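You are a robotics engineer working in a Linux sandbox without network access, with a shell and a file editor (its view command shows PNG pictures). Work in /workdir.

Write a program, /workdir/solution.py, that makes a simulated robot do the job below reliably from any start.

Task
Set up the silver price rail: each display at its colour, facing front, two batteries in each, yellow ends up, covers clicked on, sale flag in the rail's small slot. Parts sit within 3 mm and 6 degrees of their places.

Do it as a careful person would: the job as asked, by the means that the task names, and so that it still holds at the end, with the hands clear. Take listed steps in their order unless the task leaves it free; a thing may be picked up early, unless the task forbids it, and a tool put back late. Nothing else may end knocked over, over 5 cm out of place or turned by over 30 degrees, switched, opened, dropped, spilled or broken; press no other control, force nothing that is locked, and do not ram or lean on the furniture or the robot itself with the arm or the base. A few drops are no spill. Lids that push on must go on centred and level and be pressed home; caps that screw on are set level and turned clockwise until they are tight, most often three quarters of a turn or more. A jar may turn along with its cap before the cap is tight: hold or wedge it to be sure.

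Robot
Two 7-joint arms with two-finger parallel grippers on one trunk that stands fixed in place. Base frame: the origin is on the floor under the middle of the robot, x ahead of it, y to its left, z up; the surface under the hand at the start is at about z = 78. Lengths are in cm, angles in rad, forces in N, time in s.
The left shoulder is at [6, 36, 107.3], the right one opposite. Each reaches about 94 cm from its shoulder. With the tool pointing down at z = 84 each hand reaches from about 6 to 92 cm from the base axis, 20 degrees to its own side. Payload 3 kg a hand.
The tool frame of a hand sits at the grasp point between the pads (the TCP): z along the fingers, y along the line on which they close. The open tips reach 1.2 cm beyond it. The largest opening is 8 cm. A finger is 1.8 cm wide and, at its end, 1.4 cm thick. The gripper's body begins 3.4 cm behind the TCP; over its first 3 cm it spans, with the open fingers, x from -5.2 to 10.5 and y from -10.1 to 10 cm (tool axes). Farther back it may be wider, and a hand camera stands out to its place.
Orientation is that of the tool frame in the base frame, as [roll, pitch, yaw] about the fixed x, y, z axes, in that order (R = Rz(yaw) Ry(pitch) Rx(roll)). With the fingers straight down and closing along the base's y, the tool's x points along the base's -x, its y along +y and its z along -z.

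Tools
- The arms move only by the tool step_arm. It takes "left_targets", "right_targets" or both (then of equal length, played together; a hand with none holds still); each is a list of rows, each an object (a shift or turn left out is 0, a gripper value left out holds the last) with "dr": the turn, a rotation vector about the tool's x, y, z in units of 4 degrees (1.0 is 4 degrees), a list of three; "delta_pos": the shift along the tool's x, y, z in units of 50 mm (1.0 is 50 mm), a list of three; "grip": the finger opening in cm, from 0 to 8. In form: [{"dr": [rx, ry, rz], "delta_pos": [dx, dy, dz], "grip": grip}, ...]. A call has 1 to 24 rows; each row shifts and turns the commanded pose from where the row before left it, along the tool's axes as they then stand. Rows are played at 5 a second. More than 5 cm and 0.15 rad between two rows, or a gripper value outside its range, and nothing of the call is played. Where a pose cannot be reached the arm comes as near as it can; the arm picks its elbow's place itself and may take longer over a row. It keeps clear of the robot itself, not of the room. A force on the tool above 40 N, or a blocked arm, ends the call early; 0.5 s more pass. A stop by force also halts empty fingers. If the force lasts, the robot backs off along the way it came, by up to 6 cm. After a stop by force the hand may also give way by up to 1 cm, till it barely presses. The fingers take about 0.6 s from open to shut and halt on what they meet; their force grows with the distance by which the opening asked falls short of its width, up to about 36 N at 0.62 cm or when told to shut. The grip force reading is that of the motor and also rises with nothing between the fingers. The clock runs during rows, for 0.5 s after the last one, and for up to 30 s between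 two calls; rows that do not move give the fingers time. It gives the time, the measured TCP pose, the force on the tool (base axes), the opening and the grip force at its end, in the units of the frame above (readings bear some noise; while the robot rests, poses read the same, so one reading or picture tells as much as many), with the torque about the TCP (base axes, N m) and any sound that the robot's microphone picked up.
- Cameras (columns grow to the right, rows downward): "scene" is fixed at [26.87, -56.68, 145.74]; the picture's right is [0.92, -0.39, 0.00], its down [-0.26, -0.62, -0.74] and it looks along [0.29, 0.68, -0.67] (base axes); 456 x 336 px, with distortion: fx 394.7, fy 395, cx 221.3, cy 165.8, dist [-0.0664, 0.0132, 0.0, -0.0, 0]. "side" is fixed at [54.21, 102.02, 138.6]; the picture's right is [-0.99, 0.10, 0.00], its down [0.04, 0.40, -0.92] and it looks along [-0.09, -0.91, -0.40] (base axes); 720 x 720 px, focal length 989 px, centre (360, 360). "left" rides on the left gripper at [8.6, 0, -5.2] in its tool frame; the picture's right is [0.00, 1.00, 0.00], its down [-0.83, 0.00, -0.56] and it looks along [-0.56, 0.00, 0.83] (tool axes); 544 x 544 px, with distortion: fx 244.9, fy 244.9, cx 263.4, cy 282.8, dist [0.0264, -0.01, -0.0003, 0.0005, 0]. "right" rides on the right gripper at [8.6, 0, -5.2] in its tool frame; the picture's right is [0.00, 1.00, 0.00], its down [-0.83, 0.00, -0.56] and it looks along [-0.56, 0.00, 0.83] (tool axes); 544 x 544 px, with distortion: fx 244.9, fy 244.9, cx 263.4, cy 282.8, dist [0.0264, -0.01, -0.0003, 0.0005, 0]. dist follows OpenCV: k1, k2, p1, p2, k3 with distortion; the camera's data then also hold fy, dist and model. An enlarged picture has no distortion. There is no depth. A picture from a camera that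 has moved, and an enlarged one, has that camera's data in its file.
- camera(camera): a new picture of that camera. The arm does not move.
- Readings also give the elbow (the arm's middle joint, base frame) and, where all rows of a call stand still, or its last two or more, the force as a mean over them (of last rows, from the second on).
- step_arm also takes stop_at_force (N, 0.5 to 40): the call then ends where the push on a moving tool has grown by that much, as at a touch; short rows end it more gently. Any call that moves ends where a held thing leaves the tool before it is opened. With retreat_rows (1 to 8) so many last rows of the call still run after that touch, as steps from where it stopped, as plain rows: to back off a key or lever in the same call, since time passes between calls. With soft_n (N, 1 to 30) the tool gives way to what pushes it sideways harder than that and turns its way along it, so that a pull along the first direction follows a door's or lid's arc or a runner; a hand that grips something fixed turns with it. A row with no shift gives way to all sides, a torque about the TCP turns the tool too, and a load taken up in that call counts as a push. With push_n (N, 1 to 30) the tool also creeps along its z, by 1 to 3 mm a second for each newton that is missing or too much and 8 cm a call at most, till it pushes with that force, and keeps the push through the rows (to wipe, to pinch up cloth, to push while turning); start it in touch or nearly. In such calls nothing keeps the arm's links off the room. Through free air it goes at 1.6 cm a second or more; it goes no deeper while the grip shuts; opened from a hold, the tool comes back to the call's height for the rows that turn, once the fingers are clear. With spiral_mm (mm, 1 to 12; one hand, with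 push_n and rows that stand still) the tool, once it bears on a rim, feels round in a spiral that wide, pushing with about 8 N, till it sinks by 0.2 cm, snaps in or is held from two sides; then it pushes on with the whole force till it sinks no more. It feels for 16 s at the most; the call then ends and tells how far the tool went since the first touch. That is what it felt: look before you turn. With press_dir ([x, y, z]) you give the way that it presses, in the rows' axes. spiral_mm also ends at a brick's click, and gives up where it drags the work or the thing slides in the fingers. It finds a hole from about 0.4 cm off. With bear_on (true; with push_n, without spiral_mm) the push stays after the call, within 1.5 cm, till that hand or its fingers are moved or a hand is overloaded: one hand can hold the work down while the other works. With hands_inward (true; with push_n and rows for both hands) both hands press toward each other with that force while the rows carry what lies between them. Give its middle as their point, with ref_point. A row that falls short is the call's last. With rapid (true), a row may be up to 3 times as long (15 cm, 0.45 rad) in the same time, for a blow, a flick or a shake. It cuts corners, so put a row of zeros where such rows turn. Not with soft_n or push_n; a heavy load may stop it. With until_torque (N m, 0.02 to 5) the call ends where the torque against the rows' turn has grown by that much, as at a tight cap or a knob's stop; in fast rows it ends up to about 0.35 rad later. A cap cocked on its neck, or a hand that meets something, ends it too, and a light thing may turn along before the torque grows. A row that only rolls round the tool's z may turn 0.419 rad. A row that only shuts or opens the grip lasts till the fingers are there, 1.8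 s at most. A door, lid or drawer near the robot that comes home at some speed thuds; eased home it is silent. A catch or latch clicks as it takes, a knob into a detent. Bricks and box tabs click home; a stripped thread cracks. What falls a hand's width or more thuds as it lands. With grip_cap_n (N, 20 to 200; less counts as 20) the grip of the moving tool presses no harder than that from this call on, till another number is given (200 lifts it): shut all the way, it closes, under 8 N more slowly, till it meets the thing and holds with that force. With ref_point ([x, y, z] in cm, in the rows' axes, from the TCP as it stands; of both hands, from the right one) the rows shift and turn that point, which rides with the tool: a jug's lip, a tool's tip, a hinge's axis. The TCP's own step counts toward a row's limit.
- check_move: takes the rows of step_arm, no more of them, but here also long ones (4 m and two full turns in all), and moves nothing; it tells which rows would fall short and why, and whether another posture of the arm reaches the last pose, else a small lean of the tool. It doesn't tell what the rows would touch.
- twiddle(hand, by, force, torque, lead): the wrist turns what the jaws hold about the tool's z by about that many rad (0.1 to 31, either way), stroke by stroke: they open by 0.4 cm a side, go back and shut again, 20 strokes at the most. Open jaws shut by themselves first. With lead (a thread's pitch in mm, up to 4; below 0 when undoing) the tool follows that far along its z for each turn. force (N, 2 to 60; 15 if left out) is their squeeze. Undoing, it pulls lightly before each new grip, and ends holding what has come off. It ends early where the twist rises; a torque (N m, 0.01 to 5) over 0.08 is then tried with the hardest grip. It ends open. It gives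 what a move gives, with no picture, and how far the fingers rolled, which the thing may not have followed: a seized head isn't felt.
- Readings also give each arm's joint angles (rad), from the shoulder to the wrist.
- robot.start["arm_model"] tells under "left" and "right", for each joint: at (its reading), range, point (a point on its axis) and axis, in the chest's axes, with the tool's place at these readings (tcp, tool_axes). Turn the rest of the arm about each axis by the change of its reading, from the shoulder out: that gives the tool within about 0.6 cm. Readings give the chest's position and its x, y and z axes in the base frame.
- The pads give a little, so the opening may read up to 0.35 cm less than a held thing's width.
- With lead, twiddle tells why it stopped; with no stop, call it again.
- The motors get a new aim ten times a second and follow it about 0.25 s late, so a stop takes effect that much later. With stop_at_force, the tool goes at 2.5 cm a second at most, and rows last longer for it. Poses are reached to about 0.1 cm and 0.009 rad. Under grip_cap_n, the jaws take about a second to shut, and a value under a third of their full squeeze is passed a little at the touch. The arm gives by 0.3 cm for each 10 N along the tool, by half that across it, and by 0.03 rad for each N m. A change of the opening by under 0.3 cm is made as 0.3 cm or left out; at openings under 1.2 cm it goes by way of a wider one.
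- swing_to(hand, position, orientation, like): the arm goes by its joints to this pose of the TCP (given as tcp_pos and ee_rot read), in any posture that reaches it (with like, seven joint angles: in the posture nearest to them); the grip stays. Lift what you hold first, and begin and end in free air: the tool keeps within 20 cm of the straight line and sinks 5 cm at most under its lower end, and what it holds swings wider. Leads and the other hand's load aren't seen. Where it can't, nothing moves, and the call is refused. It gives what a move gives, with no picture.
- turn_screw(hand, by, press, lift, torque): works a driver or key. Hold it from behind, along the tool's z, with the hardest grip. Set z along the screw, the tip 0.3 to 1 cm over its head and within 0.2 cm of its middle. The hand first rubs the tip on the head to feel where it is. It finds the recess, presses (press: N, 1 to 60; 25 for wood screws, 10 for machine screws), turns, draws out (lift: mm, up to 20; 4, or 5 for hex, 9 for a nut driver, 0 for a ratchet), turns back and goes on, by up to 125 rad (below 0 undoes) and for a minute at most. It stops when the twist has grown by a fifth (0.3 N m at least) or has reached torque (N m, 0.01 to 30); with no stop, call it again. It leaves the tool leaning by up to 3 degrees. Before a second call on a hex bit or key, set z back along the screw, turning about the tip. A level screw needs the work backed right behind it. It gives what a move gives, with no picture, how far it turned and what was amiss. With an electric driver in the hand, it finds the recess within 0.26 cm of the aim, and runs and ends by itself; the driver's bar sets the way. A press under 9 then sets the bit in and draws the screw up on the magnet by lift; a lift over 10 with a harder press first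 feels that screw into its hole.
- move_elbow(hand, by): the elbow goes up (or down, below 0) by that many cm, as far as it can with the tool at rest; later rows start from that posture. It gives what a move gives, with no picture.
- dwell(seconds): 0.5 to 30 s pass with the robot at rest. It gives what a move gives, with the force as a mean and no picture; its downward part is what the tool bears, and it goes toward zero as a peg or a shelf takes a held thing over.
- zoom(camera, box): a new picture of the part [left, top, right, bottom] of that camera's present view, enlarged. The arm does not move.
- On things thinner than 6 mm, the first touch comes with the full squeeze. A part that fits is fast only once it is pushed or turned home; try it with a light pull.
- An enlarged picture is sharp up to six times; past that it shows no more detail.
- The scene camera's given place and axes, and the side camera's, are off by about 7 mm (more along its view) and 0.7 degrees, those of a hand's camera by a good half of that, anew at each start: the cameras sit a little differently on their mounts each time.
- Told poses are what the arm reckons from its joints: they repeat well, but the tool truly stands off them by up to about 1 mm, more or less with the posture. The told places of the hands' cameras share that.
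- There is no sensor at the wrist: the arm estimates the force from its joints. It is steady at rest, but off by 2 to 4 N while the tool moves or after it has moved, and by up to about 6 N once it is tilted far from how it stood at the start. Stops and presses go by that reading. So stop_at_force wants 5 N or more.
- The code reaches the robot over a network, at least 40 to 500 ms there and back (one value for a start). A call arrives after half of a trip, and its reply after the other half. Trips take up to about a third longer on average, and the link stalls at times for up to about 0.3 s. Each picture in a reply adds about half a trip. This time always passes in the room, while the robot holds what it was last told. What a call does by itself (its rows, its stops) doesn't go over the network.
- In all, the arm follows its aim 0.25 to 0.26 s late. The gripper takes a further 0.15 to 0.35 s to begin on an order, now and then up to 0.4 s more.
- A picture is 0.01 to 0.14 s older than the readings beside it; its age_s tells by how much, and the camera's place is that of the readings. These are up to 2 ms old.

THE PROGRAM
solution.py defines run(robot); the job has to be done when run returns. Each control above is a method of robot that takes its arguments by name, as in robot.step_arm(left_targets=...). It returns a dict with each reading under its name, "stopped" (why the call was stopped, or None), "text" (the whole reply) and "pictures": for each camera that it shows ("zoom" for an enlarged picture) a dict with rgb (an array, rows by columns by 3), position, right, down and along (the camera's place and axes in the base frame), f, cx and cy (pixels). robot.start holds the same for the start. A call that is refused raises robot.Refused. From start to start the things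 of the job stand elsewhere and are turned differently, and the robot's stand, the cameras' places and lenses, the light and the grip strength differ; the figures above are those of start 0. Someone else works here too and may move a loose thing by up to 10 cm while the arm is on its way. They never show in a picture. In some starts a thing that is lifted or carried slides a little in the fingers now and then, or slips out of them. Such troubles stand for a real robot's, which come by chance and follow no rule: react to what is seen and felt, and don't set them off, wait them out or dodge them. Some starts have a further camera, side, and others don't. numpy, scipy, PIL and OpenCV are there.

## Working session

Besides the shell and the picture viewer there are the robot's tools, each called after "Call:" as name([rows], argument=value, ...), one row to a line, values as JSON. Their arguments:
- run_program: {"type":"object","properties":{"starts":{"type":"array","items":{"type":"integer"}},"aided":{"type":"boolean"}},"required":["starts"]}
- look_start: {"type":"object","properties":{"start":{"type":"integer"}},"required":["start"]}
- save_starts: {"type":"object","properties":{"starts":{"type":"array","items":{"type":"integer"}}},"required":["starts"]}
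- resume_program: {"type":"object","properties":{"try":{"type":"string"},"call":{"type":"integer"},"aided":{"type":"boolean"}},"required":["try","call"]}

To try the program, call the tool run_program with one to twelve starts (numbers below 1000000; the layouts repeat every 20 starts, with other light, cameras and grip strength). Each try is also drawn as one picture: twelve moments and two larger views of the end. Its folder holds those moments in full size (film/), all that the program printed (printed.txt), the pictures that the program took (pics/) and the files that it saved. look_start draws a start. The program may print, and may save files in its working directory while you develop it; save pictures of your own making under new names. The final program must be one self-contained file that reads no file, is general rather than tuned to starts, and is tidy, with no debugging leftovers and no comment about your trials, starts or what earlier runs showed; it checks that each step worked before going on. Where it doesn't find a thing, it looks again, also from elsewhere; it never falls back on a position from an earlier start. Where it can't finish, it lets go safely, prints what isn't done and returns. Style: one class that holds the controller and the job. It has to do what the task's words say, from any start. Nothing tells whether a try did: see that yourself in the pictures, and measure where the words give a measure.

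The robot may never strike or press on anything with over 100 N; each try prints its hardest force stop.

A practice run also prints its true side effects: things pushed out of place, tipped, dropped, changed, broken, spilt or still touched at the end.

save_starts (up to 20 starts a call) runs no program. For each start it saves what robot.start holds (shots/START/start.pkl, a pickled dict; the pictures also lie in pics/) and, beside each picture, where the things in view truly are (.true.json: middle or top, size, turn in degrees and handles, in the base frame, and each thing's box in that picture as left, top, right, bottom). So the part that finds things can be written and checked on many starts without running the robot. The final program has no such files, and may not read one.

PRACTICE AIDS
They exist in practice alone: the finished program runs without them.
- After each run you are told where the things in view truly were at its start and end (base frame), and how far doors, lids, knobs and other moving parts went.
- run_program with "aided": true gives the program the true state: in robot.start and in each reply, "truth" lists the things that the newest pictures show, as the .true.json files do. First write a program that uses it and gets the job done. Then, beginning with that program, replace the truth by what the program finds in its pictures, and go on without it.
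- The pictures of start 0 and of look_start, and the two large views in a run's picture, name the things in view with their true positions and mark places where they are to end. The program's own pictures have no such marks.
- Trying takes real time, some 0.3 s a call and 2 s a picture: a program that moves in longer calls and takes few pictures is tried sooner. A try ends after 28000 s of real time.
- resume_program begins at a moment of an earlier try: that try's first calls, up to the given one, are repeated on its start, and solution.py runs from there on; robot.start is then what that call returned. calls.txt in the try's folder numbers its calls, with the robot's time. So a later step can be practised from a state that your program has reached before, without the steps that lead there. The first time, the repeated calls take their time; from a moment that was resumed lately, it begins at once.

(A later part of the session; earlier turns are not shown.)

```bash
cd /workdir/dev; cat src/a_head.py src/b_ctl.py
```

```text
"""Set up the price rail: displays, batteries, covers and the sale flag.

Lengths are in cm, angles in rad, forces in N, hues in degrees. A pose is a 4 x 4 matrix in the
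base frame. A thing's own frame sits at its middle: x toward its back, y along it, z up.

Things are found and measured by laying their shapes (edges and painted spots) over the pictures
of the hand cameras.
"""
from contextlib import suppress
from itertools import product
from types import SimpleNamespace

import cv2
import numpy as np
from numpy.linalg import inv, norm
from scipy.optimize import least_squares
from scipy.spatial.transform import Rotation

AXES = np.eye(3)
X, Y, Z = AXES
DOWN = np.diag([-1.0, 1.0, -1.0, 1.0])
SIDES = {"left": 1, "right": -1}
OTHER = {"left": "right", "right": "left"}
SHOULDERS = {hand: np.array([6.0, 36.0 * side, 107.3]) for hand, side in SIDES.items()}
TABLE_HEIGHT = 78.0
FINGERTIP = 1.2
# The gripper's body as boxes that reach back to the wrist: least x, most x, half of y, front z. The camera is last.
PALM = ((-2.0, 2.0, 10.3, -3.4), (-2.8, 2.8, 10.3, -6.0), (-5.3, 0.0, 1.9, -3.5), (-5.5, 5.5, 9.5, -10.0),
        (0.0, 10.6, 1.5, -3.6))

POCKETS = (-7.5, 2.5, 12.5)
SLOT = -15.0
BORES = (-2.0, 2.0)
YELLOW, RED, BLUE = 46.0, 0.0, 205.0

# How far a pose may be off, as shifts and turns: along the base's axes, or the tool's for a held part.
STANDING = (0.4, 0.4, 0.15, 0.03, 0.03, 0.06)
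LOOSE = (0.3, 0.3, 0.3, 0.06, 0.06, 0.06)
MEASURED = (0.1, 0.1, 0.08, 0.015, 0.015, 0.01)
HELD = (0.3, 0.1, 0.5, 0.02, 0.08, 0.02)

# Views of the left hand (the right one's mirror them): shift from the middle, yaw, pitch, distance.
SURVEY = (((0, 0), 0.4, -0.1, 34), ((-2, 13), 0, 0.4, 28), ((0, -12), 0, -0.3, 26),
          ((-3, -10), -0.8, 0.1, 24), ((4, 4), -1.57, 0, 21))
# Pairs of views (yaw, pitch) for a search.
SIGHTS = (((0, 0.3), (-0.5, -0.1)), ((-1.4, 0.2), (0.5, 0.1)), ((-2.0, 0.1), (0, -0.3)))
CLOSE_UPS = ((0, -0.1), (-1.0, -0.1), (-2.0, -0.1))
# Where a part that meets the rim is tried next, along the tool's x and y: pictures tell x less well.
RETRIES = ((0, 0), (0, 0), (0.07, 0), (-0.07, 0), (0, 0.07), (0, -0.07), (0.14, 0), (-0.14, 0), (0.1, 0.08),
           (-0.1, -0.08), (0.1, -0.08), (-0.1, 0.08), (0.22, 0), (-0.22, 0))

SEEDS = 200000
EDGE, CONTOUR, OWN, VIVID, PLAIN, PALE, DARK = range(7)
SAMPLE = np.dtype([("point", "f4", 3), ("along", "f4", 3), ("faces", "f4", (2, 3)),
                   ("rounding", "f4"), ("look", "i4")])


def frame(position=(0, 0, 0), turn=(0, 0, 0)):
    """Pose from a position and a rotation vector; also for stacks of them."""
    pose = np.zeros(np.broadcast_shapes(np.shape(position), np.shape(turn))[:-1] + (4, 4))
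    pose[..., :3, :3], pose[..., :3, 3], pose[..., 3, 3] = Rotation.from_rotvec(turn).as_matrix(), position, 1
    return pose


QUARTER_TURNS = frame(turn=Rotation.create_group("O").as_rotvec())


def place(pose):
    return pose[..., :3, 3]


def apply(pose, points):
    return np.asarray(points) @ pose[:3, :3].T + place(pose)


def nudged(pose, step, axes=AXES):
    """The pose shifted by step[:3] and turned about its own origin by step[3:], along axes."""
    step = np.asarray(step, float)
    moved = frame(turn=step[..., 3:] @ axes.T) @ pose
    moved[..., :3, 3] = place(pose) + step[..., :3] @ axes.T
    return moved


def raised(pose, height):
    return frame(Z * height) @ pose


def offset(start, end, axes=AXES):
    """The step that nudges one pose into another."""
    turn = Rotation.from_matrix(end[:3, :3] @ start[:3, :3].T).as_rotvec()
    return np.r_[(place(end) - place(start)) @ axes, turn @ axes]


def backed(tool, distance):
    return tool @ frame(-Z * distance)


def heading(pose):
    return np.arctan2(pose[..., 1, 0] - pose[..., 0, 1], pose[..., 0, 0] + pose[..., 1, 1])


def levelled(pose):
    return frame(place(pose), Z * heading(pose))


def tool_pose(position, yaw=0.0, tilt=(0, 0)):
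    """Pose of a tool that points down, is turned by yaw and then tilted about the base's x and y."""
    return frame(position, (*tilt, 0)) @ frame(turn=Z * yaw) @ DOWN


def wrapped(angle, middle):
    return middle + (angle - middle + np.pi) % (2 * np.pi) - np.pi


def tool_yaw(tool, hand="left"):
    """The yaw of a tool, within the span through which the wrist of that hand can turn."""
    return wrapped(heading(tool @ DOWN), -1.15 * SIDES[hand])


def tool_tilt(tool):
    return offset(tool_pose(place(tool), tool_yaw(tool)), tool)[3:5]


def unit(vectors):
    return vectors / np.maximum(norm(vectors, axis=-1, keepdims=True), 1e-9)


def ramp(value, low, high):
    return np.clip((value - low) / (high - low), 0, 1)


def corners(pose, size):
    return apply(pose, np.array(list(product((-0.5, 0.5), repeat=3))) * size)


def gap_between(boxes, others):
    """A lower bound on the distance of two groups of boxes (poses, size); below 0 where they overlap."""
    least = np.inf
    for (back, size), (pose, other_size) in product([(inv(pose), size) for pose, size in boxes], others):
        between = back @ pose
        turn, shift = between[..., :3, :3], place(between)
        first = abs(shift) - (size + abs(turn) @ other_size) / 2
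        second = abs(np.einsum("...i,...ij->...j", shift, turn)) - (other_size + size @ abs(turn)) / 2
        least = np.minimum(least, np.maximum(first, second).max(-1))
    return least


def first_hit(eye, rays, boxes):
    """How many ray lengths lie between the eye and the nearest of the boxes."""
    nearest = np.full(len(rays), np.inf)
    for pose, size in boxes:
        start, way = apply(inv(pose), eye), rays @ pose[:3, :3] + 1e-9
        low, high = (-size / 2 - start) / way, (size / 2 - start) / way
        enter, leave = np.minimum(low, high).max(1), np.maximum(low, high).min(1)
        nearest = np.where((enter < leave) & (enter > 0), np.minimum(nearest, enter), nearest)
    return nearest


def samples(points, along, face, other_face, look, rounding=0.0):
    """Points of a shape with their direction, the faces that meet there and what they look like."""
    made = np.zeros(len(points), SAMPLE)
    made["point"], made["along"], made["look"], made["rounding"] = points, along, look, rounding
    made["faces"][:, 0], made["faces"][:, 1] = face, other_face
    return made


def spaced(length, step):
    count = max(1, round(length / step))
    return ((np.arange(count) + 0.5) / count - 0.5)[:, None] * length


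def block(middle, size, rounding=0.0, step=0.4):
    """The twelve edges of a box."""
    edges = []
    for axis, first, second in product(range(3), (-1, 1), (-1, 1)):
        face, other = first * AXES[axis - 1], second * AXES[axis - 2]
        centre = middle + (face + other) * (np.array(size) / 2 - rounding * (1 - 0.5 ** 0.5))
        points = centre + spaced(size[axis] - 2 * rounding, step) * AXES[axis]
        edges.append(samples(points, AXES[axis], face, other, EDGE, rounding))
    return np.concatenate(edges)


def outline(middle, size, face, step=0.4):
    """The border of a rectangle on a face."""
    first, second = np.flatnonzero(size)
    return np.concatenate([
        samples(middle + sign * AXES[across] * size[across] / 2 + spaced(size[along], step) * AXES[along],
                AXES[along], face, face, EDGE)
        for (along, across), sign in product(((first, second), (second, first)), (-1, 1))])


def painted(middle, size, face, look, step=0.9):
    """Spots all over a rectangle on a face."""
    grid = product(*(spaced(length, step)[:, 0] for length in size))
    return samples(np.add(middle, list(grid)), X, face, face, look)


def walls(middle, size, look, step=0.9):
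    """Spots on the four upright faces of a box."""
    return np.concatenate([painted(middle + face * size / 2, size * (1 - abs(face)), face, look, step)
                           for face in (X, -X, Y, -Y)])


def spokes(count, shift=0.0):
    angles = (np.arange(count) + shift) * 2 * np.pi / count
    return np.c_[np.cos(angles), np.sin(angles), np.zeros(count)]


def ring(middle, diameter, face=None, look=EDGE, wall=False, count=16):
    """A level circle that lies on a face, on the wall of a rod, or between the two."""
    out = spokes(count)
    face = out if face is None else face
    return samples(middle + out * diameter / 2, np.cross(Z, out), face, out if wall else face, look)


def rod(heights, diameter, count=16):
    """The lines of an upright rod; of these the two that bound it in a picture show."""
    return np.concatenate([samples(Z * height + spokes(count) * diameter / 2, Z, spokes(count, -0.5),
                                   spokes(count, 0.5), CONTOUR) for height in heights])


def holds_on(box, closing, ways, shifts, depths):
    """Holds on a box: the tool comes along a way, shifted off the middle, and reaches in by a depth."""
    middle, size = np.array(box)
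    holds = []
    for way, shift, depth, flip in product(ways, shifts, depths, (1, -1)):
        side = np.cross(closing, way)
        tool = frame(middle + side * shift - way * (abs(way) @ size / 2 - depth))
        tool[:3, :3] = np.c_[flip * side, flip * closing, way]
        holds.append((tool, norm(closing * size), 3 * (depths[0] - depth) + abs(shift)))
    return holds


def shape(name, size, solids, parts, entry=0.0, turns=1, holds=()):
    """A kind of thing. A part goes entry deep into its seat, which takes it in so many turns about z."""
    every = np.random.default_rng(0).permutation(np.concatenate(parts))
    holds = np.array(list(holds), [("tool", "f8", (4, 4)), ("width", "f8"), ("cost", "f8")])
    return SimpleNamespace(name=name, size=np.array(size, float), edges=every[every["look"] <= CONTOUR],
                           spots=every[every["look"] > CONTOUR], entry=entry, holds=holds,
                           solids=[(frame(middle), np.array(extent, float)) for middle, extent in solids],
                           turns=frame(turn=np.outer(np.arange(turns), Z) * 2 * np.pi / turns))


def board_shape():
    slab, rack = ((0, 0, -0.9), (20.5, 48.4, 1.4)), ((-4.75, -17, 0.7), (8.6, 12.4, 1.8))
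    return shape("parts board", (20.5, 48.4, 3.2), [slab, rack], [
        block(*slab, step=1.0), block(*rack, step=0.7),
        painted((2.3, 0, -0.2), (3.6, 48, 0), Z, OWN, 1.8), painted((7, -21.5, -0.2), (6, 5, 0), Z, OWN, 2),
        painted((-4.75, -17, 1.6), (8, 12, 0), Z, PALE, 2)])


def rail_shape():
    body = ((0, 0, 0), (4.88, 36, 3))
    parts = [block(*body, step=0.7), outline((0, SLOT, 1.5), (0.46, 2.07, 0), Z, 0.3),
             painted((1.8, 0, 1.5), (0.5, 36, 0), Z, PLAIN, 3), painted((-1.5, -15, 1.5), (1, 5, 0), Z, PLAIN)]
    for y in POCKETS:
        parts += [outline((0, y, 1.5), (2.28, 8.48, 0), Z, 0.6), outline((-1.85, y, 1.5), (0.9, 8, 0), Z, 0.5),
                  painted((-1.85, y, 1.5), (0.5, 7.6, 0), Z, VIVID, 0.7),
                  painted((-1.85, y + 4.9, 1.5), (0.5, 1, 0), Z, PLAIN, 0.4)]
    return shape("rail", body[1], [body], parts)


def display_shape():
    body, neck = ((0, 0, -0.26), (2.2, 8.4, 6.12)), ((0, 0, 3.1), (1.6, 7.76, 0.6))
    parts = [block(*body, rounding=0.1), block(*neck), outline((-1.1, 0, 0.37), (0, 7.23, 3.82), -X),
             painted((-1.1, 0, 0.38), (0, 6.6, 3.2), -X, PLAIN), painted((-1.1, 0, -2), (0, 8, 0.5), -X, OWN),
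             painted((1.1, 0, 0.2), (0, 8, 4.6), X, OWN), painted((0, 0, 3.4), (1.2, 7.4, 0), Z, DARK, 0.7),
             painted((0, 0, -3.4), (1.8, 8, 0), -Z, OWN)]
    for sign, bore in zip((-1, 1), BORES):
        parts += [ring((0, bore, 3.4), 1.12, Z, count=20),
                  painted((0, 4.2 * sign, 0.2), (1.8, 0, 4.6), Y * sign, OWN, 0.8),
                  painted((0.97 * sign, 0, 2.8), (0.1, 8, 0), Z, OWN)]
    whole = ((0, 0, 0), (2.2, 8.4, 6.8))
    holds = (holds_on(whole, X, (-Z, Z), (0,), (2.1, 1.5, 1.0, 0.7, 0.4))
             + holds_on(whole, X, (-Y, Y), (0, -1.8, 1.8), (2.0, 1.0))
             + holds_on(whole, Z, (-X, X), (0, -1.5, 1.5, -3, 3), (0.45, 0.0)))
    return shape("display", whole[1], [body, neck], parts, entry=1.4, holds=holds)


def battery_shape():
    width, top, band = 1.04, 2.1, 0.76
    parts = [rod(np.arange(-2, 2, 0.25), width), ring(Z * top, width, Z, wall=True, count=24),
             ring(Z * band, width, count=24), ring(Z * -2.12, width - 0.02, -Z, wall=True, count=24),
             ring(Z * 2.22, 0.38, Z, count=8), ring(Z * top, 0.72, Z, OWN, count=8)]
    parts += [ring(Z * height, width, look=OWN, count=8) for height in (1.0, 1.4, 1.8)]
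    parts += [ring(Z * height, width, look=DARK, count=8) for height in (0.4, -0.3, -1.5)]
    whole = ((0, 0, 0), (width, width, 4.44))
    holds = holds_on(whole, Y, (-X, X), (0, -0.7, 0.7, -1.4, 1.4), (-0.3, -0.45))
    holds += holds_on(whole, Z, (-X, X), (0, -0.5, 0.5), (-0.3, -0.45, -0.8))
    holds += [hold for closing in spokes(8)[:4] for hold in holds_on(whole, closing, (-Z, Z), (0,), (0.9, 0.4))]
    return shape("battery", whole[1], [((0, 0, -0.07), (0.8, 0.8, 4.3))], parts, entry=3.4, turns=8, holds=holds)


def cover_shape():
    body = ((0, 0, 0), np.array((2.2, 8.4, 2.0)))
    parts = [block(*body, rounding=0.15, step=0.3), outline(-Z, (1.76, 7.96, 0), -Z, 0.3),
             painted(Z, (2.2, 8.4, 0), Z, PALE, 0.7), walls(*body, PLAIN)]
    holds = (holds_on(body, X, (-Z,), (0, -1, 1, -2, 2), (0.2, 0.0))
             + holds_on(body, X, (Z,), (0, -1.5, 1.5, -3, 3), (0.25, 0.0))
             + holds_on(body, Z, (-X, X), (0, -1.5, 1.5, -3, 3), (0.45, 0.1))
             + holds_on(body, X, (-Y, Y), (0,), (1.2, 0.5)))
    return shape("cover", body[1], [body], parts, entry=1.6, turns=2, holds=holds)


def flag_shape():
    stem, head = ((0, 0, -1.64), (0.38, 2.0, 7.32)), ((0, 0, 3.71), (0.38, 5.2, 3.42))
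    parts = [block(*stem, rounding=0.05), block(*head, rounding=0.15), painted(Z * 5.4, (0.1, 5, 0), Z, OWN, 0.5)]
    for face in (X, -X):
        parts += [painted(face * 0.19 - Z, (0, 1.8, 6), face, OWN),
                  painted(face * 0.2 + Z * 2.45, (0, 5, 0.3), face, OWN, 0.6),
                  painted(face * 0.2 + Z * 5.05, (0, 5, 0.3), face, OWN, 0.6)]
    for face in (Y, -Y):
        parts += [painted(face - Z, (0.1, 0, 6), face, OWN), painted(face * 2.6 + Z * 3.75, (0.1, 0, 3), face, OWN)]
    holds = (holds_on(head, Y, (-Z,), (0,), (0.5, 0.2)) + holds_on(stem, Y, (Z,), (0,), (1.5,))
             + holds_on(head, Y, (-X, X), (0,), (-0.85, -0.95))
             + holds_on(((0, 0, 0.6), stem[1]), Y, (-X, X), (0,), (-0.85, -0.95))
             + holds_on(stem, Y, (-X, X), (-0.8, 0.8, -2.4, 2.4), (-0.85, -0.95)))
    return shape("sale flag", (0.4, 5.2, 10.8), [stem, head], parts, entry=2.0, turns=2, holds=holds)


BOARD, RAIL, DISPLAY = board_shape(), rail_shape(), display_shape()
BATTERY, COVER, FLAG = battery_shape(), cover_shape(), flag_shape()


def new_thing(shape, hue):
    """A thing in the room. A part is given a host and a seat: the mouth of its place in the host's frame."""
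    return SimpleNamespace(shape=shape, hue=hue, pose=np.eye(4), origin=None, in_tool=None, width=None,
                           host=None, seat=None, fitted=False, clicked=False, tries=0, misses=np.zeros(len(shape.holds)))


def hand_boxes(tool, opening):
    """The fingers, the body and the camera of a hand; also for stacks of poses and openings."""
    boxes = []
    for sign in (-1, 1):
        finger = np.multiply.outer(np.minimum(opening, 8) / 2, sign * Y)
        boxes += [(finger + (0, sign * 0.72, 0.1), (1.8, 1.44, 2.2)), (finger + (0, sign * 1.6, -2.2), (2.2, 3.0, 2.4))]
    boxes += [(((low + high) / 2, 0, front - 8), (high - low, 2 * half, 16)) for low, high, half, front in PALM]
    return [(tool @ frame(middle), np.array(size, float)) for middle, size in boxes]


def strain(hand, tool):
    """How awkward poses are for an arm, by its reach and the roll of its wrist; infinite where it can't take them."""
    axes, flange = tool[..., :3, :3], place(backed(tool, 20.7)) - SHOULDERS[hand]
    forearm = np.einsum("...i,...ij->...j", unit(flange * (0.7, 0.7, 1) - 30 * Z), axes) * (1, 1, 0)
    reach = norm(flange - 8.8 * np.einsum("...ij,...j->...i", axes, unit(forearm)), axis=-1)
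    yaw = SIDES[hand] * tool_yaw(tool, hand)
    roll = wrapped(SIDES[hand] * np.arctan2(-forearm[..., 1], -forearm[..., 0]), yaw)
    able = (reach < 71.3) & (abs(roll + 0.75) < 2.55) & (abs(yaw + 1.15) < 3) & (norm(forearm, axis=-1) > 0.35)
    return np.where(able, ((roll + 0.6) / 1.8) ** 4 + 0.3 * abs(yaw) + 0.3 * np.maximum(0, reach - 63), np.inf)


class RailSetter:
    """Drives the arms and the cameras, and does the job with them."""

    def __init__(self, robot):
        self.robot = robot
        self.random = np.random.default_rng(0)
        self.things = []
        self.hand = None
        self.held = None
        self.reply = robot.start
        self.tools = {hand: self.reading(hand) for hand in SIDES}
        self.mounts = {hand: [] for hand in SIDES}
        self.camera_errors = {hand: np.eye(4) for hand in SIDES}
        self.whites = {}
        self.lenses = {}
        self.rail = None
        self.board = None

    # ---- arms

    @property
    def tool(self):
        return self.tools[self.hand]

    @property
    def opening(self):
        return self.reply[self.hand + "_width"]

    def reading(self, hand):
        turn = Rotation.from_euler("xyz", self.reply[hand + "_ee_rot"]).as_rotvec()
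        return frame(self.reply[hand + "_tcp_pos"], turn)

    def set_tool(self, hand, pose):
        self.tools[hand] = pose
        if self.held and hand == self.hand:
            self.held.pose = pose @ self.held.in_tool

    def play(self, rows, **options):
        """Plays rows with the working hand; tells whether they ran to their end."""
        for first in range(0, len(rows), 24):
            self.reply = self.robot.step_arm(**{self.hand + "_targets": rows[first:first + 24]}, **options)
            self.set_tool(self.hand, self.reading(self.hand))
            if self.reply["stopped"]:
                return False
        return True

    def move(self, goal, stride=None, grip=None, easing=(), **options):
        """Takes the tool straight to a pose, more gently with a load; extra rows end the easing distances before it."""
        stride = stride or (1.5 if self.held else 4.0)
        start, end = (np.r_[place(tool), tool_yaw(tool, self.hand), tool_tilt(tool)] for tool in (self.tool, goal))
        length, turn = norm((end - start)[:3]), norm((end - start)[3:])
        shares = np.linspace(0, 1, int(max(length / stride, turn / 0.12)) + 2)
        shares = np.union1d(shares, [1 - distance / length for distance in easing if distance < length])
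        path = [tool_pose(stop[:3], stop[3], stop[4:]) for stop in start + np.outer(shares, end - start)]
        rows = []
        for before, after in zip(path, path[1:]):
            step = offset(before, after, before[:3, :3])
            rows.append({"delta_pos": (step[:3] / 5).tolist(), "dr": (np.degrees(step[3:]) / 4).tolist()})
        if grip is not None:
            rows[0]["grip"] = min(8.0, float(grip))
        return self.play(rows, **options)

    def feel(self, goal):
        """Moves slowly, at the end more so, and stops at a touch."""
        return self.move(goal, stride=0.5, easing=(0.3, 0.2, 0.1), stop_at_force=7)

    def grip(self, opening):
        self.play([{"grip": min(8.0, float(opening))}])

    def overhead(self, tool):
        """A pose drawn back along the fingers till the hand and its load pass over everything."""
        boxes = hand_boxes(tool, 8) + (self.solids(self.held, tool @ self.held.in_tool) if self.held else [])
        tops = [self.top(thing) for thing in self.things if thing is not self.held] + [TABLE_HEIGHT + 11]
        climb = max(tops) + 1.2 - min(corners(*box)[:, 2].min() for box in boxes)
        return backed(tool, max(0.0, climb) / max(0.5, -tool[2, 2]))

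    def rise(self):
        goal = self.overhead(self.tool)
        if norm(place(goal) - place(self.tool)) < 0.3:
            return True
        return self.move(goal, stop_at_force=15) if self.held else self.move(goal)

    def unwind(self):
        """Swings an arm whose shoulder has wound up back into its plain posture, high above the table."""
        joints = self.reply[self.hand + "_joint angles"]
        if max(abs(joints[0]), abs(joints[2])) < 2.0:
            return
        self.move(tool_pose((50, 30 * SIDES[self.hand], 110), tool_yaw(self.tool)))
        with suppress(self.robot.Refused):
            self.reply = self.robot.swing_to(hand=self.hand, position=self.reply[self.hand + "_tcp_pos"],
                                             orientation=self.reply[self.hand + "_ee_rot"],
                                             like=[0, 0, 0, 2.2, 0, 1.1, joints[6]])
            self.set_tool(self.hand, self.reading(self.hand))

    def travel(self, goal, grip=None):
        """Goes up, then across to a pose, or to above it where it lies low."""
        goal = self.overhead(goal)
        if not self.rise():
            return False
        self.unwind()
        if not self.move(goal, grip=grip):
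            return False
        return norm(place(goal) - place(self.tool)) < 0.8 or self.move(goal)

    def park(self, hand):
        self.hand = hand
        goal = tool_pose((36, 46 * SIDES[hand], 110))
        if norm(place(goal) - place(self.tool)) > 3:
            self.move(raised(self.tool, max(0.0, 102 - place(self.tool)[2])))
            self.move(goal)

    def use(self, hand):
        """Makes a hand the working one, with the other out of its way."""
        if hand != self.hand:
            self.park(OTHER[hand])
            self.hand = hand

    # ---- things

    def set_pose(self, thing, pose):
        """Moves a thing along with what sits in it."""
        for other in self.things:
            if other.host is thing and other.fitted:
                self.set_pose(other, pose @ inv(thing.pose) @ other.pose)
        thing.pose = pose
        if thing is self.held:
            thing.in_tool = inv(self.tool) @ pose

    @staticmethod
    def top(thing):
        return corners(thing.pose, thing.shape.size)[:, 2].max()

    @staticmethod
    def solids(thing, pose=None):
        return [((thing.pose if pose is None else pose) @ middle, size) for middle, size in thing.shape.solids]

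    def table(self):
        height = place(self.board.pose)[2] - BOARD.size[2] / 2 if self.board else TABLE_HEIGHT - 1
        return frame(Z * (height - 5)), np.array([400, 400, 10])

    def obstacles(self, but):
        return [box for thing in self.things if thing is not but for box in self.solids(thing)]

    # ---- pictures

    def make_view(self, hand, picture):
        """A picture without distortion and colour cast, with its camera and its edges."""
        told = frame(picture["position"], Rotation.from_matrix(
            np.array([picture["right"], picture["down"], picture["along"]]).T).as_rotvec())
        lens = np.array([[picture["f"], 0, picture["cx"] - 0.5],
                         [0, picture.get("fy", picture["f"]), picture["cy"] - 0.5], [0, 0, 1]])
        image = np.asarray(picture["rgb"], np.float32)
        if picture.get("dist") is not None:
            maps = cv2.initUndistortRectifyMap(lens, np.array(picture["dist"], float), None, lens,
                                               image.shape[1::-1], cv2.CV_32FC1)
            image = cv2.remap(image, *maps, cv2.INTER_CUBIC, borderMode=cv2.BORDER_REPLICATE)
        if hand not in self.whites:
            self.whites[hand], self.lenses[hand] = self.white_of(image), lens
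        image = cv2.GaussianBlur(np.maximum(image, 0) / self.whites[hand], (0, 0), 0.8)

        self.mounts[hand].append(offset(np.eye(4), inv(self.reading(hand)) @ told))
        self.set_tool(hand, told @ inv(self.mount(hand)))
        own, other = (hand_boxes(self.tools[side], self.reply[side + "_width"]) for side in (hand, OTHER[hand]))
        load = self.held if hand == self.hand else None
        gap, normal = self.edge_maps(image)
        return SimpleNamespace(hand=hand, told=told, lens=lens, image=image, gap=gap, normal=normal,
                               hsv=cv2.split(cv2.cvtColor(image, cv2.COLOR_RGB2HSV)), screens=own[:-1] + other,
                               load=load, load_boxes=self.solids(load) if load else [])

    @staticmethod
    def white_of(image):
        """The colour of the light grey things in a wide picture."""
        pixels = image[::4, ::4].reshape(-1, 3) + 1
        pixels = pixels[pixels.min(1) > 0.6 * pixels.max(1)]
        light = pixels[pixels.sum(1) > np.percentile(pixels.sum(1), 60)]
        return np.median(light, axis=0)

    @staticmethod
    def edge_maps(image):
        """For each pixel, the distance to the nearest edge and that edge's normal."""
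        contrast = cv2.GaussianBlur(np.log(image + 0.25), (0, 0), 0.6)
        slopes = np.stack([cv2.Sobel(contrast, cv2.CV_32F, 1, 0), cv2.Sobel(contrast, cv2.CV_32F, 0, 1)], -1) / 8
        strongest = (slopes ** 2).sum(-1).argmax(-1)
        slope = np.take_along_axis(slopes, strongest[..., None, None], 2)[:, :, 0]
        low = max(0.009, 2.5 * float(np.median(norm(slope, axis=-1))))
        scaled = (slope * 10000).astype(np.int16)
        edges = cv2.Canny(scaled[..., 0].copy(), scaled[..., 1].copy(), low * 10000, low * 18000, L2gradient=True)
        edges[0, 0] = 255
        gap, nearest = cv2.distanceTransformWithLabels(255 - edges, cv2.DIST_L2, 5, labelType=cv2.DIST_LABEL_PIXEL)
        return gap, unit(slope[edges > 0])[nearest - 1]

    def mount(self, hand):
        """The told camera in the tool's frame, as the mean of all readings."""
        return nudged(np.eye(4), np.mean(self.mounts[hand], axis=0))

    def camera(self, view):
        return view.told @ self.camera_errors[view.hand]

    def look(self, *boxes):
        """A picture from the working hand, enlarged on the boxes (pose, size) where there are any."""
        if boxes:
            points = np.vstack([corners(pose, size + 1.6) for pose, size in boxes])
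            camera = self.tool @ self.mount(self.hand) @ self.camera_errors[self.hand]
            pixels = np.clip(self.project(camera, self.lenses[self.hand], points)[0], 0, 543)
            low, high = pixels.min(0), pixels.max(0)
            span = int(max(120, *(high - low)))
            if span < 450:
                left, top = np.clip((low + high - span) / 2, 0, 544 - span).astype(int).tolist()
                reply = self.robot.zoom(camera=self.hand, box=[left, top, left + span, top + span])
                return self.make_view(self.hand, reply["pictures"]["zoom"])
        return self.make_view(self.hand, self.robot.camera(camera=self.hand)["pictures"][self.hand])

    def look_from(self, target, yaw, pitch, distance, *boxes):
        """A picture of a point from a given side; the right hand's yaw mirrors the left one's."""
        tool = frame(turn=Z * yaw * SIDES[self.hand]) @ frame(turn=Y * pitch) @ DOWN
        sight = apply(self.mount(self.hand), unit(np.array([0, -0.2, 1])) * distance)
        self.travel(frame(target - apply(tool, sight)) @ tool)
        return self.look(*boxes)

    @staticmethod
    def project(camera, lens, points):
        seen = apply(inv(camera), points) @ lens.T
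        return seen[:, :2] / np.maximum(seen[:, 2:], 0.5), seen[:, 2]
```

```bash
cd /workdir/dev; cat src/c_vis.py
```

```text
    # ---- laying shapes over pictures

    def screens(self, view, thing):
        """The boxes that may hide a thing in a view."""
        others = [other for other in self.things if other is not thing and other is not view.load]
        boxes = view.screens + [box for other in others for box in self.solids(other)]
        return boxes + (view.load_boxes if view.load is not thing else [])

    def scorer(self, thing, views):
        """A function that rates poses of a thing by how well they explain the views, from 0 to 1."""
        layers = []
        for view in views:
            camera, (rows, columns) = self.camera(view), view.gap.shape
            grid = np.stack(np.meshgrid(np.arange(2, columns + 2, 4), np.arange(2, rows + 2, 4), 1), -1)
            rays = grid.reshape(-1, 3) @ inv(view.lens).T @ camera[:3, :3].T
            free = first_hit(place(camera), rays, self.screens(view, thing)).reshape(grid.shape[:2]) + 0.5
            free[[0, -1]] = free[:, [0, -1]] = 0
            hue, saturation, value = view.hsv
            vivid = ramp(saturation, 0.3, 0.5)
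            own = vivid * np.exp(-(((hue - (thing.hue or 0) + 180) % 360 - 180) / 18) ** 2)
            looks = np.stack([own, vivid, 1 - vivid, (1 - vivid) * ramp(value, 0.25, 0.6), ramp(value, 0.8, 0.45)])
            layers.append((view, inv(camera), free, looks))

        def score(poses, blur, count=None):
            """Edges count up to about blur cm from where they should be; count limits the samples."""
            chunks = np.array_split(poses, len(poses) // 4000 + 1)
            return np.concatenate([np.mean([self.rate(thing.shape, chunk, blur, count, *layer) for layer in layers], 0)
                                   for chunk in chunks])
        return score

    @staticmethod
    def rate(shape, poses, blur, count, view, to_camera, free, looks):
        local = (to_camera @ poses)[:, :3].astype(np.float32)
        eyes = -np.einsum("mij,mi->mj", local[:, :, :3], local[:, :, 3])
        matrix = view.lens.astype(np.float32) @ local
        total = 0
        for group in (shape.edges[:count], shape.spots[:count]):
            first, second = (eyes @ faces.T > (group["point"] * faces).sum(1) for faces in group["faces"].swapaxes(0, 1))
            facing = np.where(group["look"] == CONTOUR, first ^ second, first | second)
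            x, y, depth = (matrix[:, :, :3] @ group["point"].T + matrix[:, :, 3:]).swapaxes(0, 1)
            x, y = x / np.maximum(depth, 0.5), y / np.maximum(depth, 0.5)
            column = np.clip(x + 0.5, 0, view.gap.shape[1] - 1).astype(int)
            row = np.clip(y + 0.5, 0, view.gap.shape[0] - 1).astype(int)
            seen = facing & (depth > 1) & (depth < free[row // 4, column // 4])
            if group["look"][0] > CONTOUR:
                fits = looks[group["look"] - OWN, row, column]
            else:
                dx, dy, dz = (matrix[:, :, :3] @ group["along"].T).swapaxes(0, 1)
                dx, dy = dx - x * dz, dy - y * dz
                normal = view.normal[row, column]
                across = (dx * normal[..., 0] + dy * normal[..., 1]) ** 2 / (dx ** 2 + dy ** 2 + 1e-6)
                width = (blur * float(view.lens[0, 0]) / np.maximum(depth, 1)) ** 2 + 2
                fits = np.exp(-view.gap[row, column] ** 2 / (2 * width) - 6 * across)
            weight = seen + 0.15 * (facing & ~seen)
            total += ((fits * seen + 0.3 * (weight - seen)).sum(1) + 0.3) / (weight.sum(1) + 1) / 2
        return total

    def climb(self, score, pose, spread, axes=AXES):
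        """The best rated pose within about spread of the given one."""
        spread, steps = np.array(spread), np.zeros((1, 6))
        for scale, count in ((1, 1500), (0.5, 500), (0.3, 400), (0.18, 300), (0.1, 300), (0.05, 200)):
            parents = steps[self.random.integers(len(steps), size=count)]
            steps = np.vstack([steps, parents + self.random.normal(size=(count, 6)) * spread * scale])
            rating = score(nudged(pose, steps, axes), blur=max(0.04, 0.4 * scale * spread[:3].max()), count=200)
            rating -= 0.002 * ((steps / spread) ** 2).sum(1)
            steps = steps[np.argsort(-rating)[:max(3, int(30 * scale))]]
        return nudged(pose, steps[0], axes)

    def match(self, thing, pose, view, window):
        """Pairs the edge points of a thing that are in sight with the edges found near them."""
        camera, edges = self.camera(view), thing.shape.edges
        eye = apply(inv(pose), place(camera))
        first, second = np.einsum("nfi,ni->fn", edges["faces"], eye - edges["point"]) > 0
        crest = unit(edges["faces"].sum(1))
        rim = unit(np.cross(edges["along"], edges["point"] - eye))
        rim *= np.sign((rim * crest).sum(1))[:, None]
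        points = edges["point"] + (edges["rounding"] * (first ^ second))[:, None] * (rim - crest)

        world = apply(pose, points)
        pixels, depth = self.project(camera, view.lens, world)
        boxes = [(middle, size - 0.05) for middle, size in self.screens(view, thing)]
        boxes += [(middle, size - 0.16) for middle, size in self.solids(thing, pose)]
        seen = np.where(edges["look"] == CONTOUR, first ^ second, first | second) & (depth > 2)
        seen &= ((pixels > 10) & (pixels < np.array(view.gap.shape[::-1]) - 10)).all(1)
        seen &= first_hit(place(camera), world - place(camera), boxes) > 1
        if not seen.any():
            return None
        points, pixels, scale = points[seen], pixels[seen], view.lens[0, 0] / depth[seen]
        along = unit(self.project(camera, view.lens, apply(pose, points + 0.01 * edges["along"][seen]))[0] - pixels)
        normal = along[:, ::-1] * (-1, 1)

        steps = np.arange(-16, 16.1, 0.5)
        line = pixels[:, None] + steps[:, None] * normal[:, None]
        profile = np.mean([cv2.remap(view.image, (line + shift * along[:, None]).astype(np.float32), None,
                                     cv2.INTER_LINEAR, borderMode=cv2.BORDER_REPLICATE) for shift in range(-2, 3)], 0)
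        slope = norm(profile[:, 2:] - profile[:, :-2], axis=-1)
        before, slope, after, steps = slope[:, :-2], slope[:, 1:-1], slope[:, 2:], steps[2:-2]
        contrast = slope / (norm(profile[:, 2:-2], axis=-1) + 0.4)
        near = np.exp(-0.5 * (steps / np.maximum(window * scale, 1.2)[:, None]) ** 2)
        merit = np.sqrt(np.minimum(contrast, 0.1)) * near * (slope >= before) * (slope > after) * (contrast > 0.008)
        best = np.arange(len(points)), merit.argmax(1)
        fine = 0.25 * (before - after)[best] / np.minimum((before + after - 2 * slope)[best], -1e-9)
        found = (merit[best] > 0) & (near[best] > 0.1)
        weight = ramp(contrast[best], 0, 0.03) / np.hypot(0.5, 0.025 * scale)
        return SimpleNamespace(camera=camera, lens=view.lens, points=points[found],
                               normal=(normal * weight[:, None])[found],
                               pixels=(pixels + (steps[best[1]] + fine)[:, None] * normal)[found])

    def refine(self, thing, pose, views, spread, axes=AXES):
        """Fits a pose to the edges near it; the thing's last pose counts as known to within spread."""
        def misfit(step):
            tried = nudged(pose, step, axes)
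            parts = [2 * offset(thing.pose, tried, axes) / spread]
            for pair in pairs:
                pixels, _ = self.project(pair.camera, pair.lens, apply(tried, pair.points))
                miss = ((pixels - pair.pixels) * pair.normal).sum(1)
                parts.append(np.sign(miss) * np.sqrt(np.log1p(miss ** 2)))
            return np.concatenate(parts)

        for window in (0.1, 0.06, 0.04):
            pairs = list(filter(None, (self.match(thing, pose, view, window) for view in views)))
            pose = nudged(pose, least_squares(misfit, np.zeros(6), x_scale="jac", max_nfev=20).x, axes)
        return pose

    def measure(self, thing, views, spread, axes=AXES, least=0.5):
        """The pose of a thing that is within about spread of its last one, or None if it isn't there.

        It counts as unmoved unless another pose explains the views better.
        """
        score, spread = self.scorer(thing, views), np.array(spread)
        starts = thing.pose, self.climb(score, thing.pose, spread, axes)
        poses = np.array([self.refine(thing, start, views, spread, axes) for start in starts])
        ratings = score(poses, blur=0.06) - (0, 0.02)
        return poses[ratings.argmax()] if ratings.max() > least else None

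    def locate(self, thing, views, spread, axes=AXES, least=0.5):
        """Updates the pose of a thing from views, if they show it near its last one."""
        if thing is self.rail:
            self.set_pose(thing, levelled(thing.pose))
            spread = np.minimum(spread, (1, 1, 0.04, 0.002, 0.002, 0.02))
        pose = self.measure(thing, views, spread, axes, least)
        if pose is not None:
            self.set_pose(thing, pose)
        return pose is not None

    def calibrate(self, landmarks, views):
        """Finds how the hand cameras sit on their mounts, from things that all views must agree on."""
        sightings = [(index, view, self.measure(thing, [view], np.repeat((0.7, 0.015), 3)))
                     for index, thing in enumerate(landmarks) for view in views]
        sightings = [(index, view, inv(self.camera(view)) @ pose) for index, view, pose in sightings if pose is not None]

        def state(steps):
            errors = dict(zip(SIDES, nudged(np.eye(4), steps[:2])))
            return errors, [nudged(thing.pose, step) for thing, step in zip(landmarks, steps[2:])]

        def misfit(steps):
            steps = steps.reshape(-1, 6)
            errors, poses = state(steps)
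            parts = [offset(poses[index], view.told @ errors[view.hand] @ seen) / np.repeat((0.06, 0.004), 3)
                     for index, view, seen in sightings]
            parts += [offset(levelled(pose), pose)[3:5] / 0.002 for pose in poses]
            return np.concatenate(parts + list(steps[:2] / np.repeat((0.5, 0.008), 3)))

        result = least_squares(misfit, np.zeros(6 * len(landmarks) + 12), loss="soft_l1", x_scale="jac")
        self.camera_errors, poses = state(result.x.reshape(-1, 6))
        for thing, pose in zip(landmarks, poses):
            self.set_pose(thing, levelled(pose))
        return all(len({id(view) for _, view, _ in sightings if view.hand == hand}) >= 3 for hand in SIDES)

    def standing(self, shape, middle, extent):
        """Random poses of a thing that stands anywhere in a region."""
        return frame(middle + self.random.uniform(-1, 1, (SEEDS, 3)) * extent + Z * shape.size[2] / 2,
                     self.random.uniform(-np.pi, np.pi, (SEEDS, 1)) * Z)

    def strewn(self, thing, middle, radius):
        """Random poses of a thing that stands, lies or leans on what is round a place."""
        size, sky = thing.shape.size, middle + 1000 * Z
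        poses = self.standing(thing.shape, middle, radius * (X + Y))
        if thing is not self.rail:
            lean = self.random.normal(size=(SEEDS, 3)) * self.random.exponential(0.12, (SEEDS, 1))
            poses = poses @ frame(turn=lean) @ self.random.choice(QUARTER_TURNS, SEEDS)
        rays = place(poses) + self.random.normal(size=(SEEDS, 3)) * (X + Y) * size.max() / 5 - sky
        ground = sky[2] + rays[:, 2] * first_hit(sky, rays, self.obstacles(but=thing) + [self.table()])
        poses[:, 2, 3] = ground + abs(poses[:, 2, :3]) @ size / 2 + 0.2 - self.random.exponential(0.4, SEEDS)
        return poses

    def candidates(self, thing, views, poses, count):
        """The likeliest poses of a thing near any of the given ones, best first."""
        score, turn = self.scorer(thing, views), min(0.3, 1.5 / thing.shape.size.max())
        lean = turn if poses[:, 2, 2].min() < 0.99 else 0.002
        spread = np.array((0.6, 0.6, 0.4, lean, lean, turn))
        poses = poses[np.argsort(-self.scorer(thing, views[:2])(poses, blur=0.7, count=20))[:8000]]
        poses = poses[gap_between([(poses, np.zeros(3))], self.obstacles(but=thing) + [self.table()]) > -0.5]
        for keep, blur in ((600, 0.5), (300, 0.3), (200, 0.2)):
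            poses = poses[np.argsort(-score(poses, blur=blur, count=100))[:keep]]
            tried = [poses] + [nudged(poses, self.random.normal(size=(len(poses), 6)) * spread * blur * 1.5) for _ in range(8)]
            ratings = [score(group, blur=blur, count=100) for group in tried]
            poses = np.array(tried)[np.argmax(ratings, 0), np.arange(len(poses))]
        poses, best = poses[np.argsort(-np.max(ratings, 0))], []
        while len(poses) and len(best) < count:
            best.append(self.climb(score, poses[0], 0.7 * spread))
            near = norm(place(poses) - place(poses[0]), axis=1) < 2.5
            poses = poses[~near | (abs(poses[:, :3, 2] @ poses[0, :3, 2]) < 0.9)]
        return sorted(best, key=lambda pose: -score(pose[None], blur=0.1)[0])

    def confirm(self, thing, pose, views, least=0.5):
        """Takes a candidate pose for a thing if the views bear it out and no twin of it is there."""
        twins = [other for other in self.things if other.shape is thing.shape and other is not thing]
        if any(norm(place(pose) - place(other.pose)) < 1.5 for other in twins):
            return False
        last = thing.pose
        self.set_pose(thing, pose)
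        turn = min(0.06, 0.4 / thing.shape.size.max())
        if self.locate(thing, views, (0.15, 0.15, 0.15, *[0.02 if pose[2, 2] > 0.999 else turn] * 2, turn), least=least):
            return True
        self.set_pose(thing, last)
        return False

    def discover(self, shape, hue, views, middle, extent, wanted=1):
        """Adds up to so many new things of one kind from a region, and returns them."""
        found = []
        for pose in self.candidates(new_thing(shape, hue), views, self.standing(shape, middle, extent), 2 * wanted + 4):
            thing = new_thing(shape, hue)
            if len(found) < wanted and self.confirm(thing, pose, views):
                found.append(thing)
                self.things.append(thing)
        return found
```

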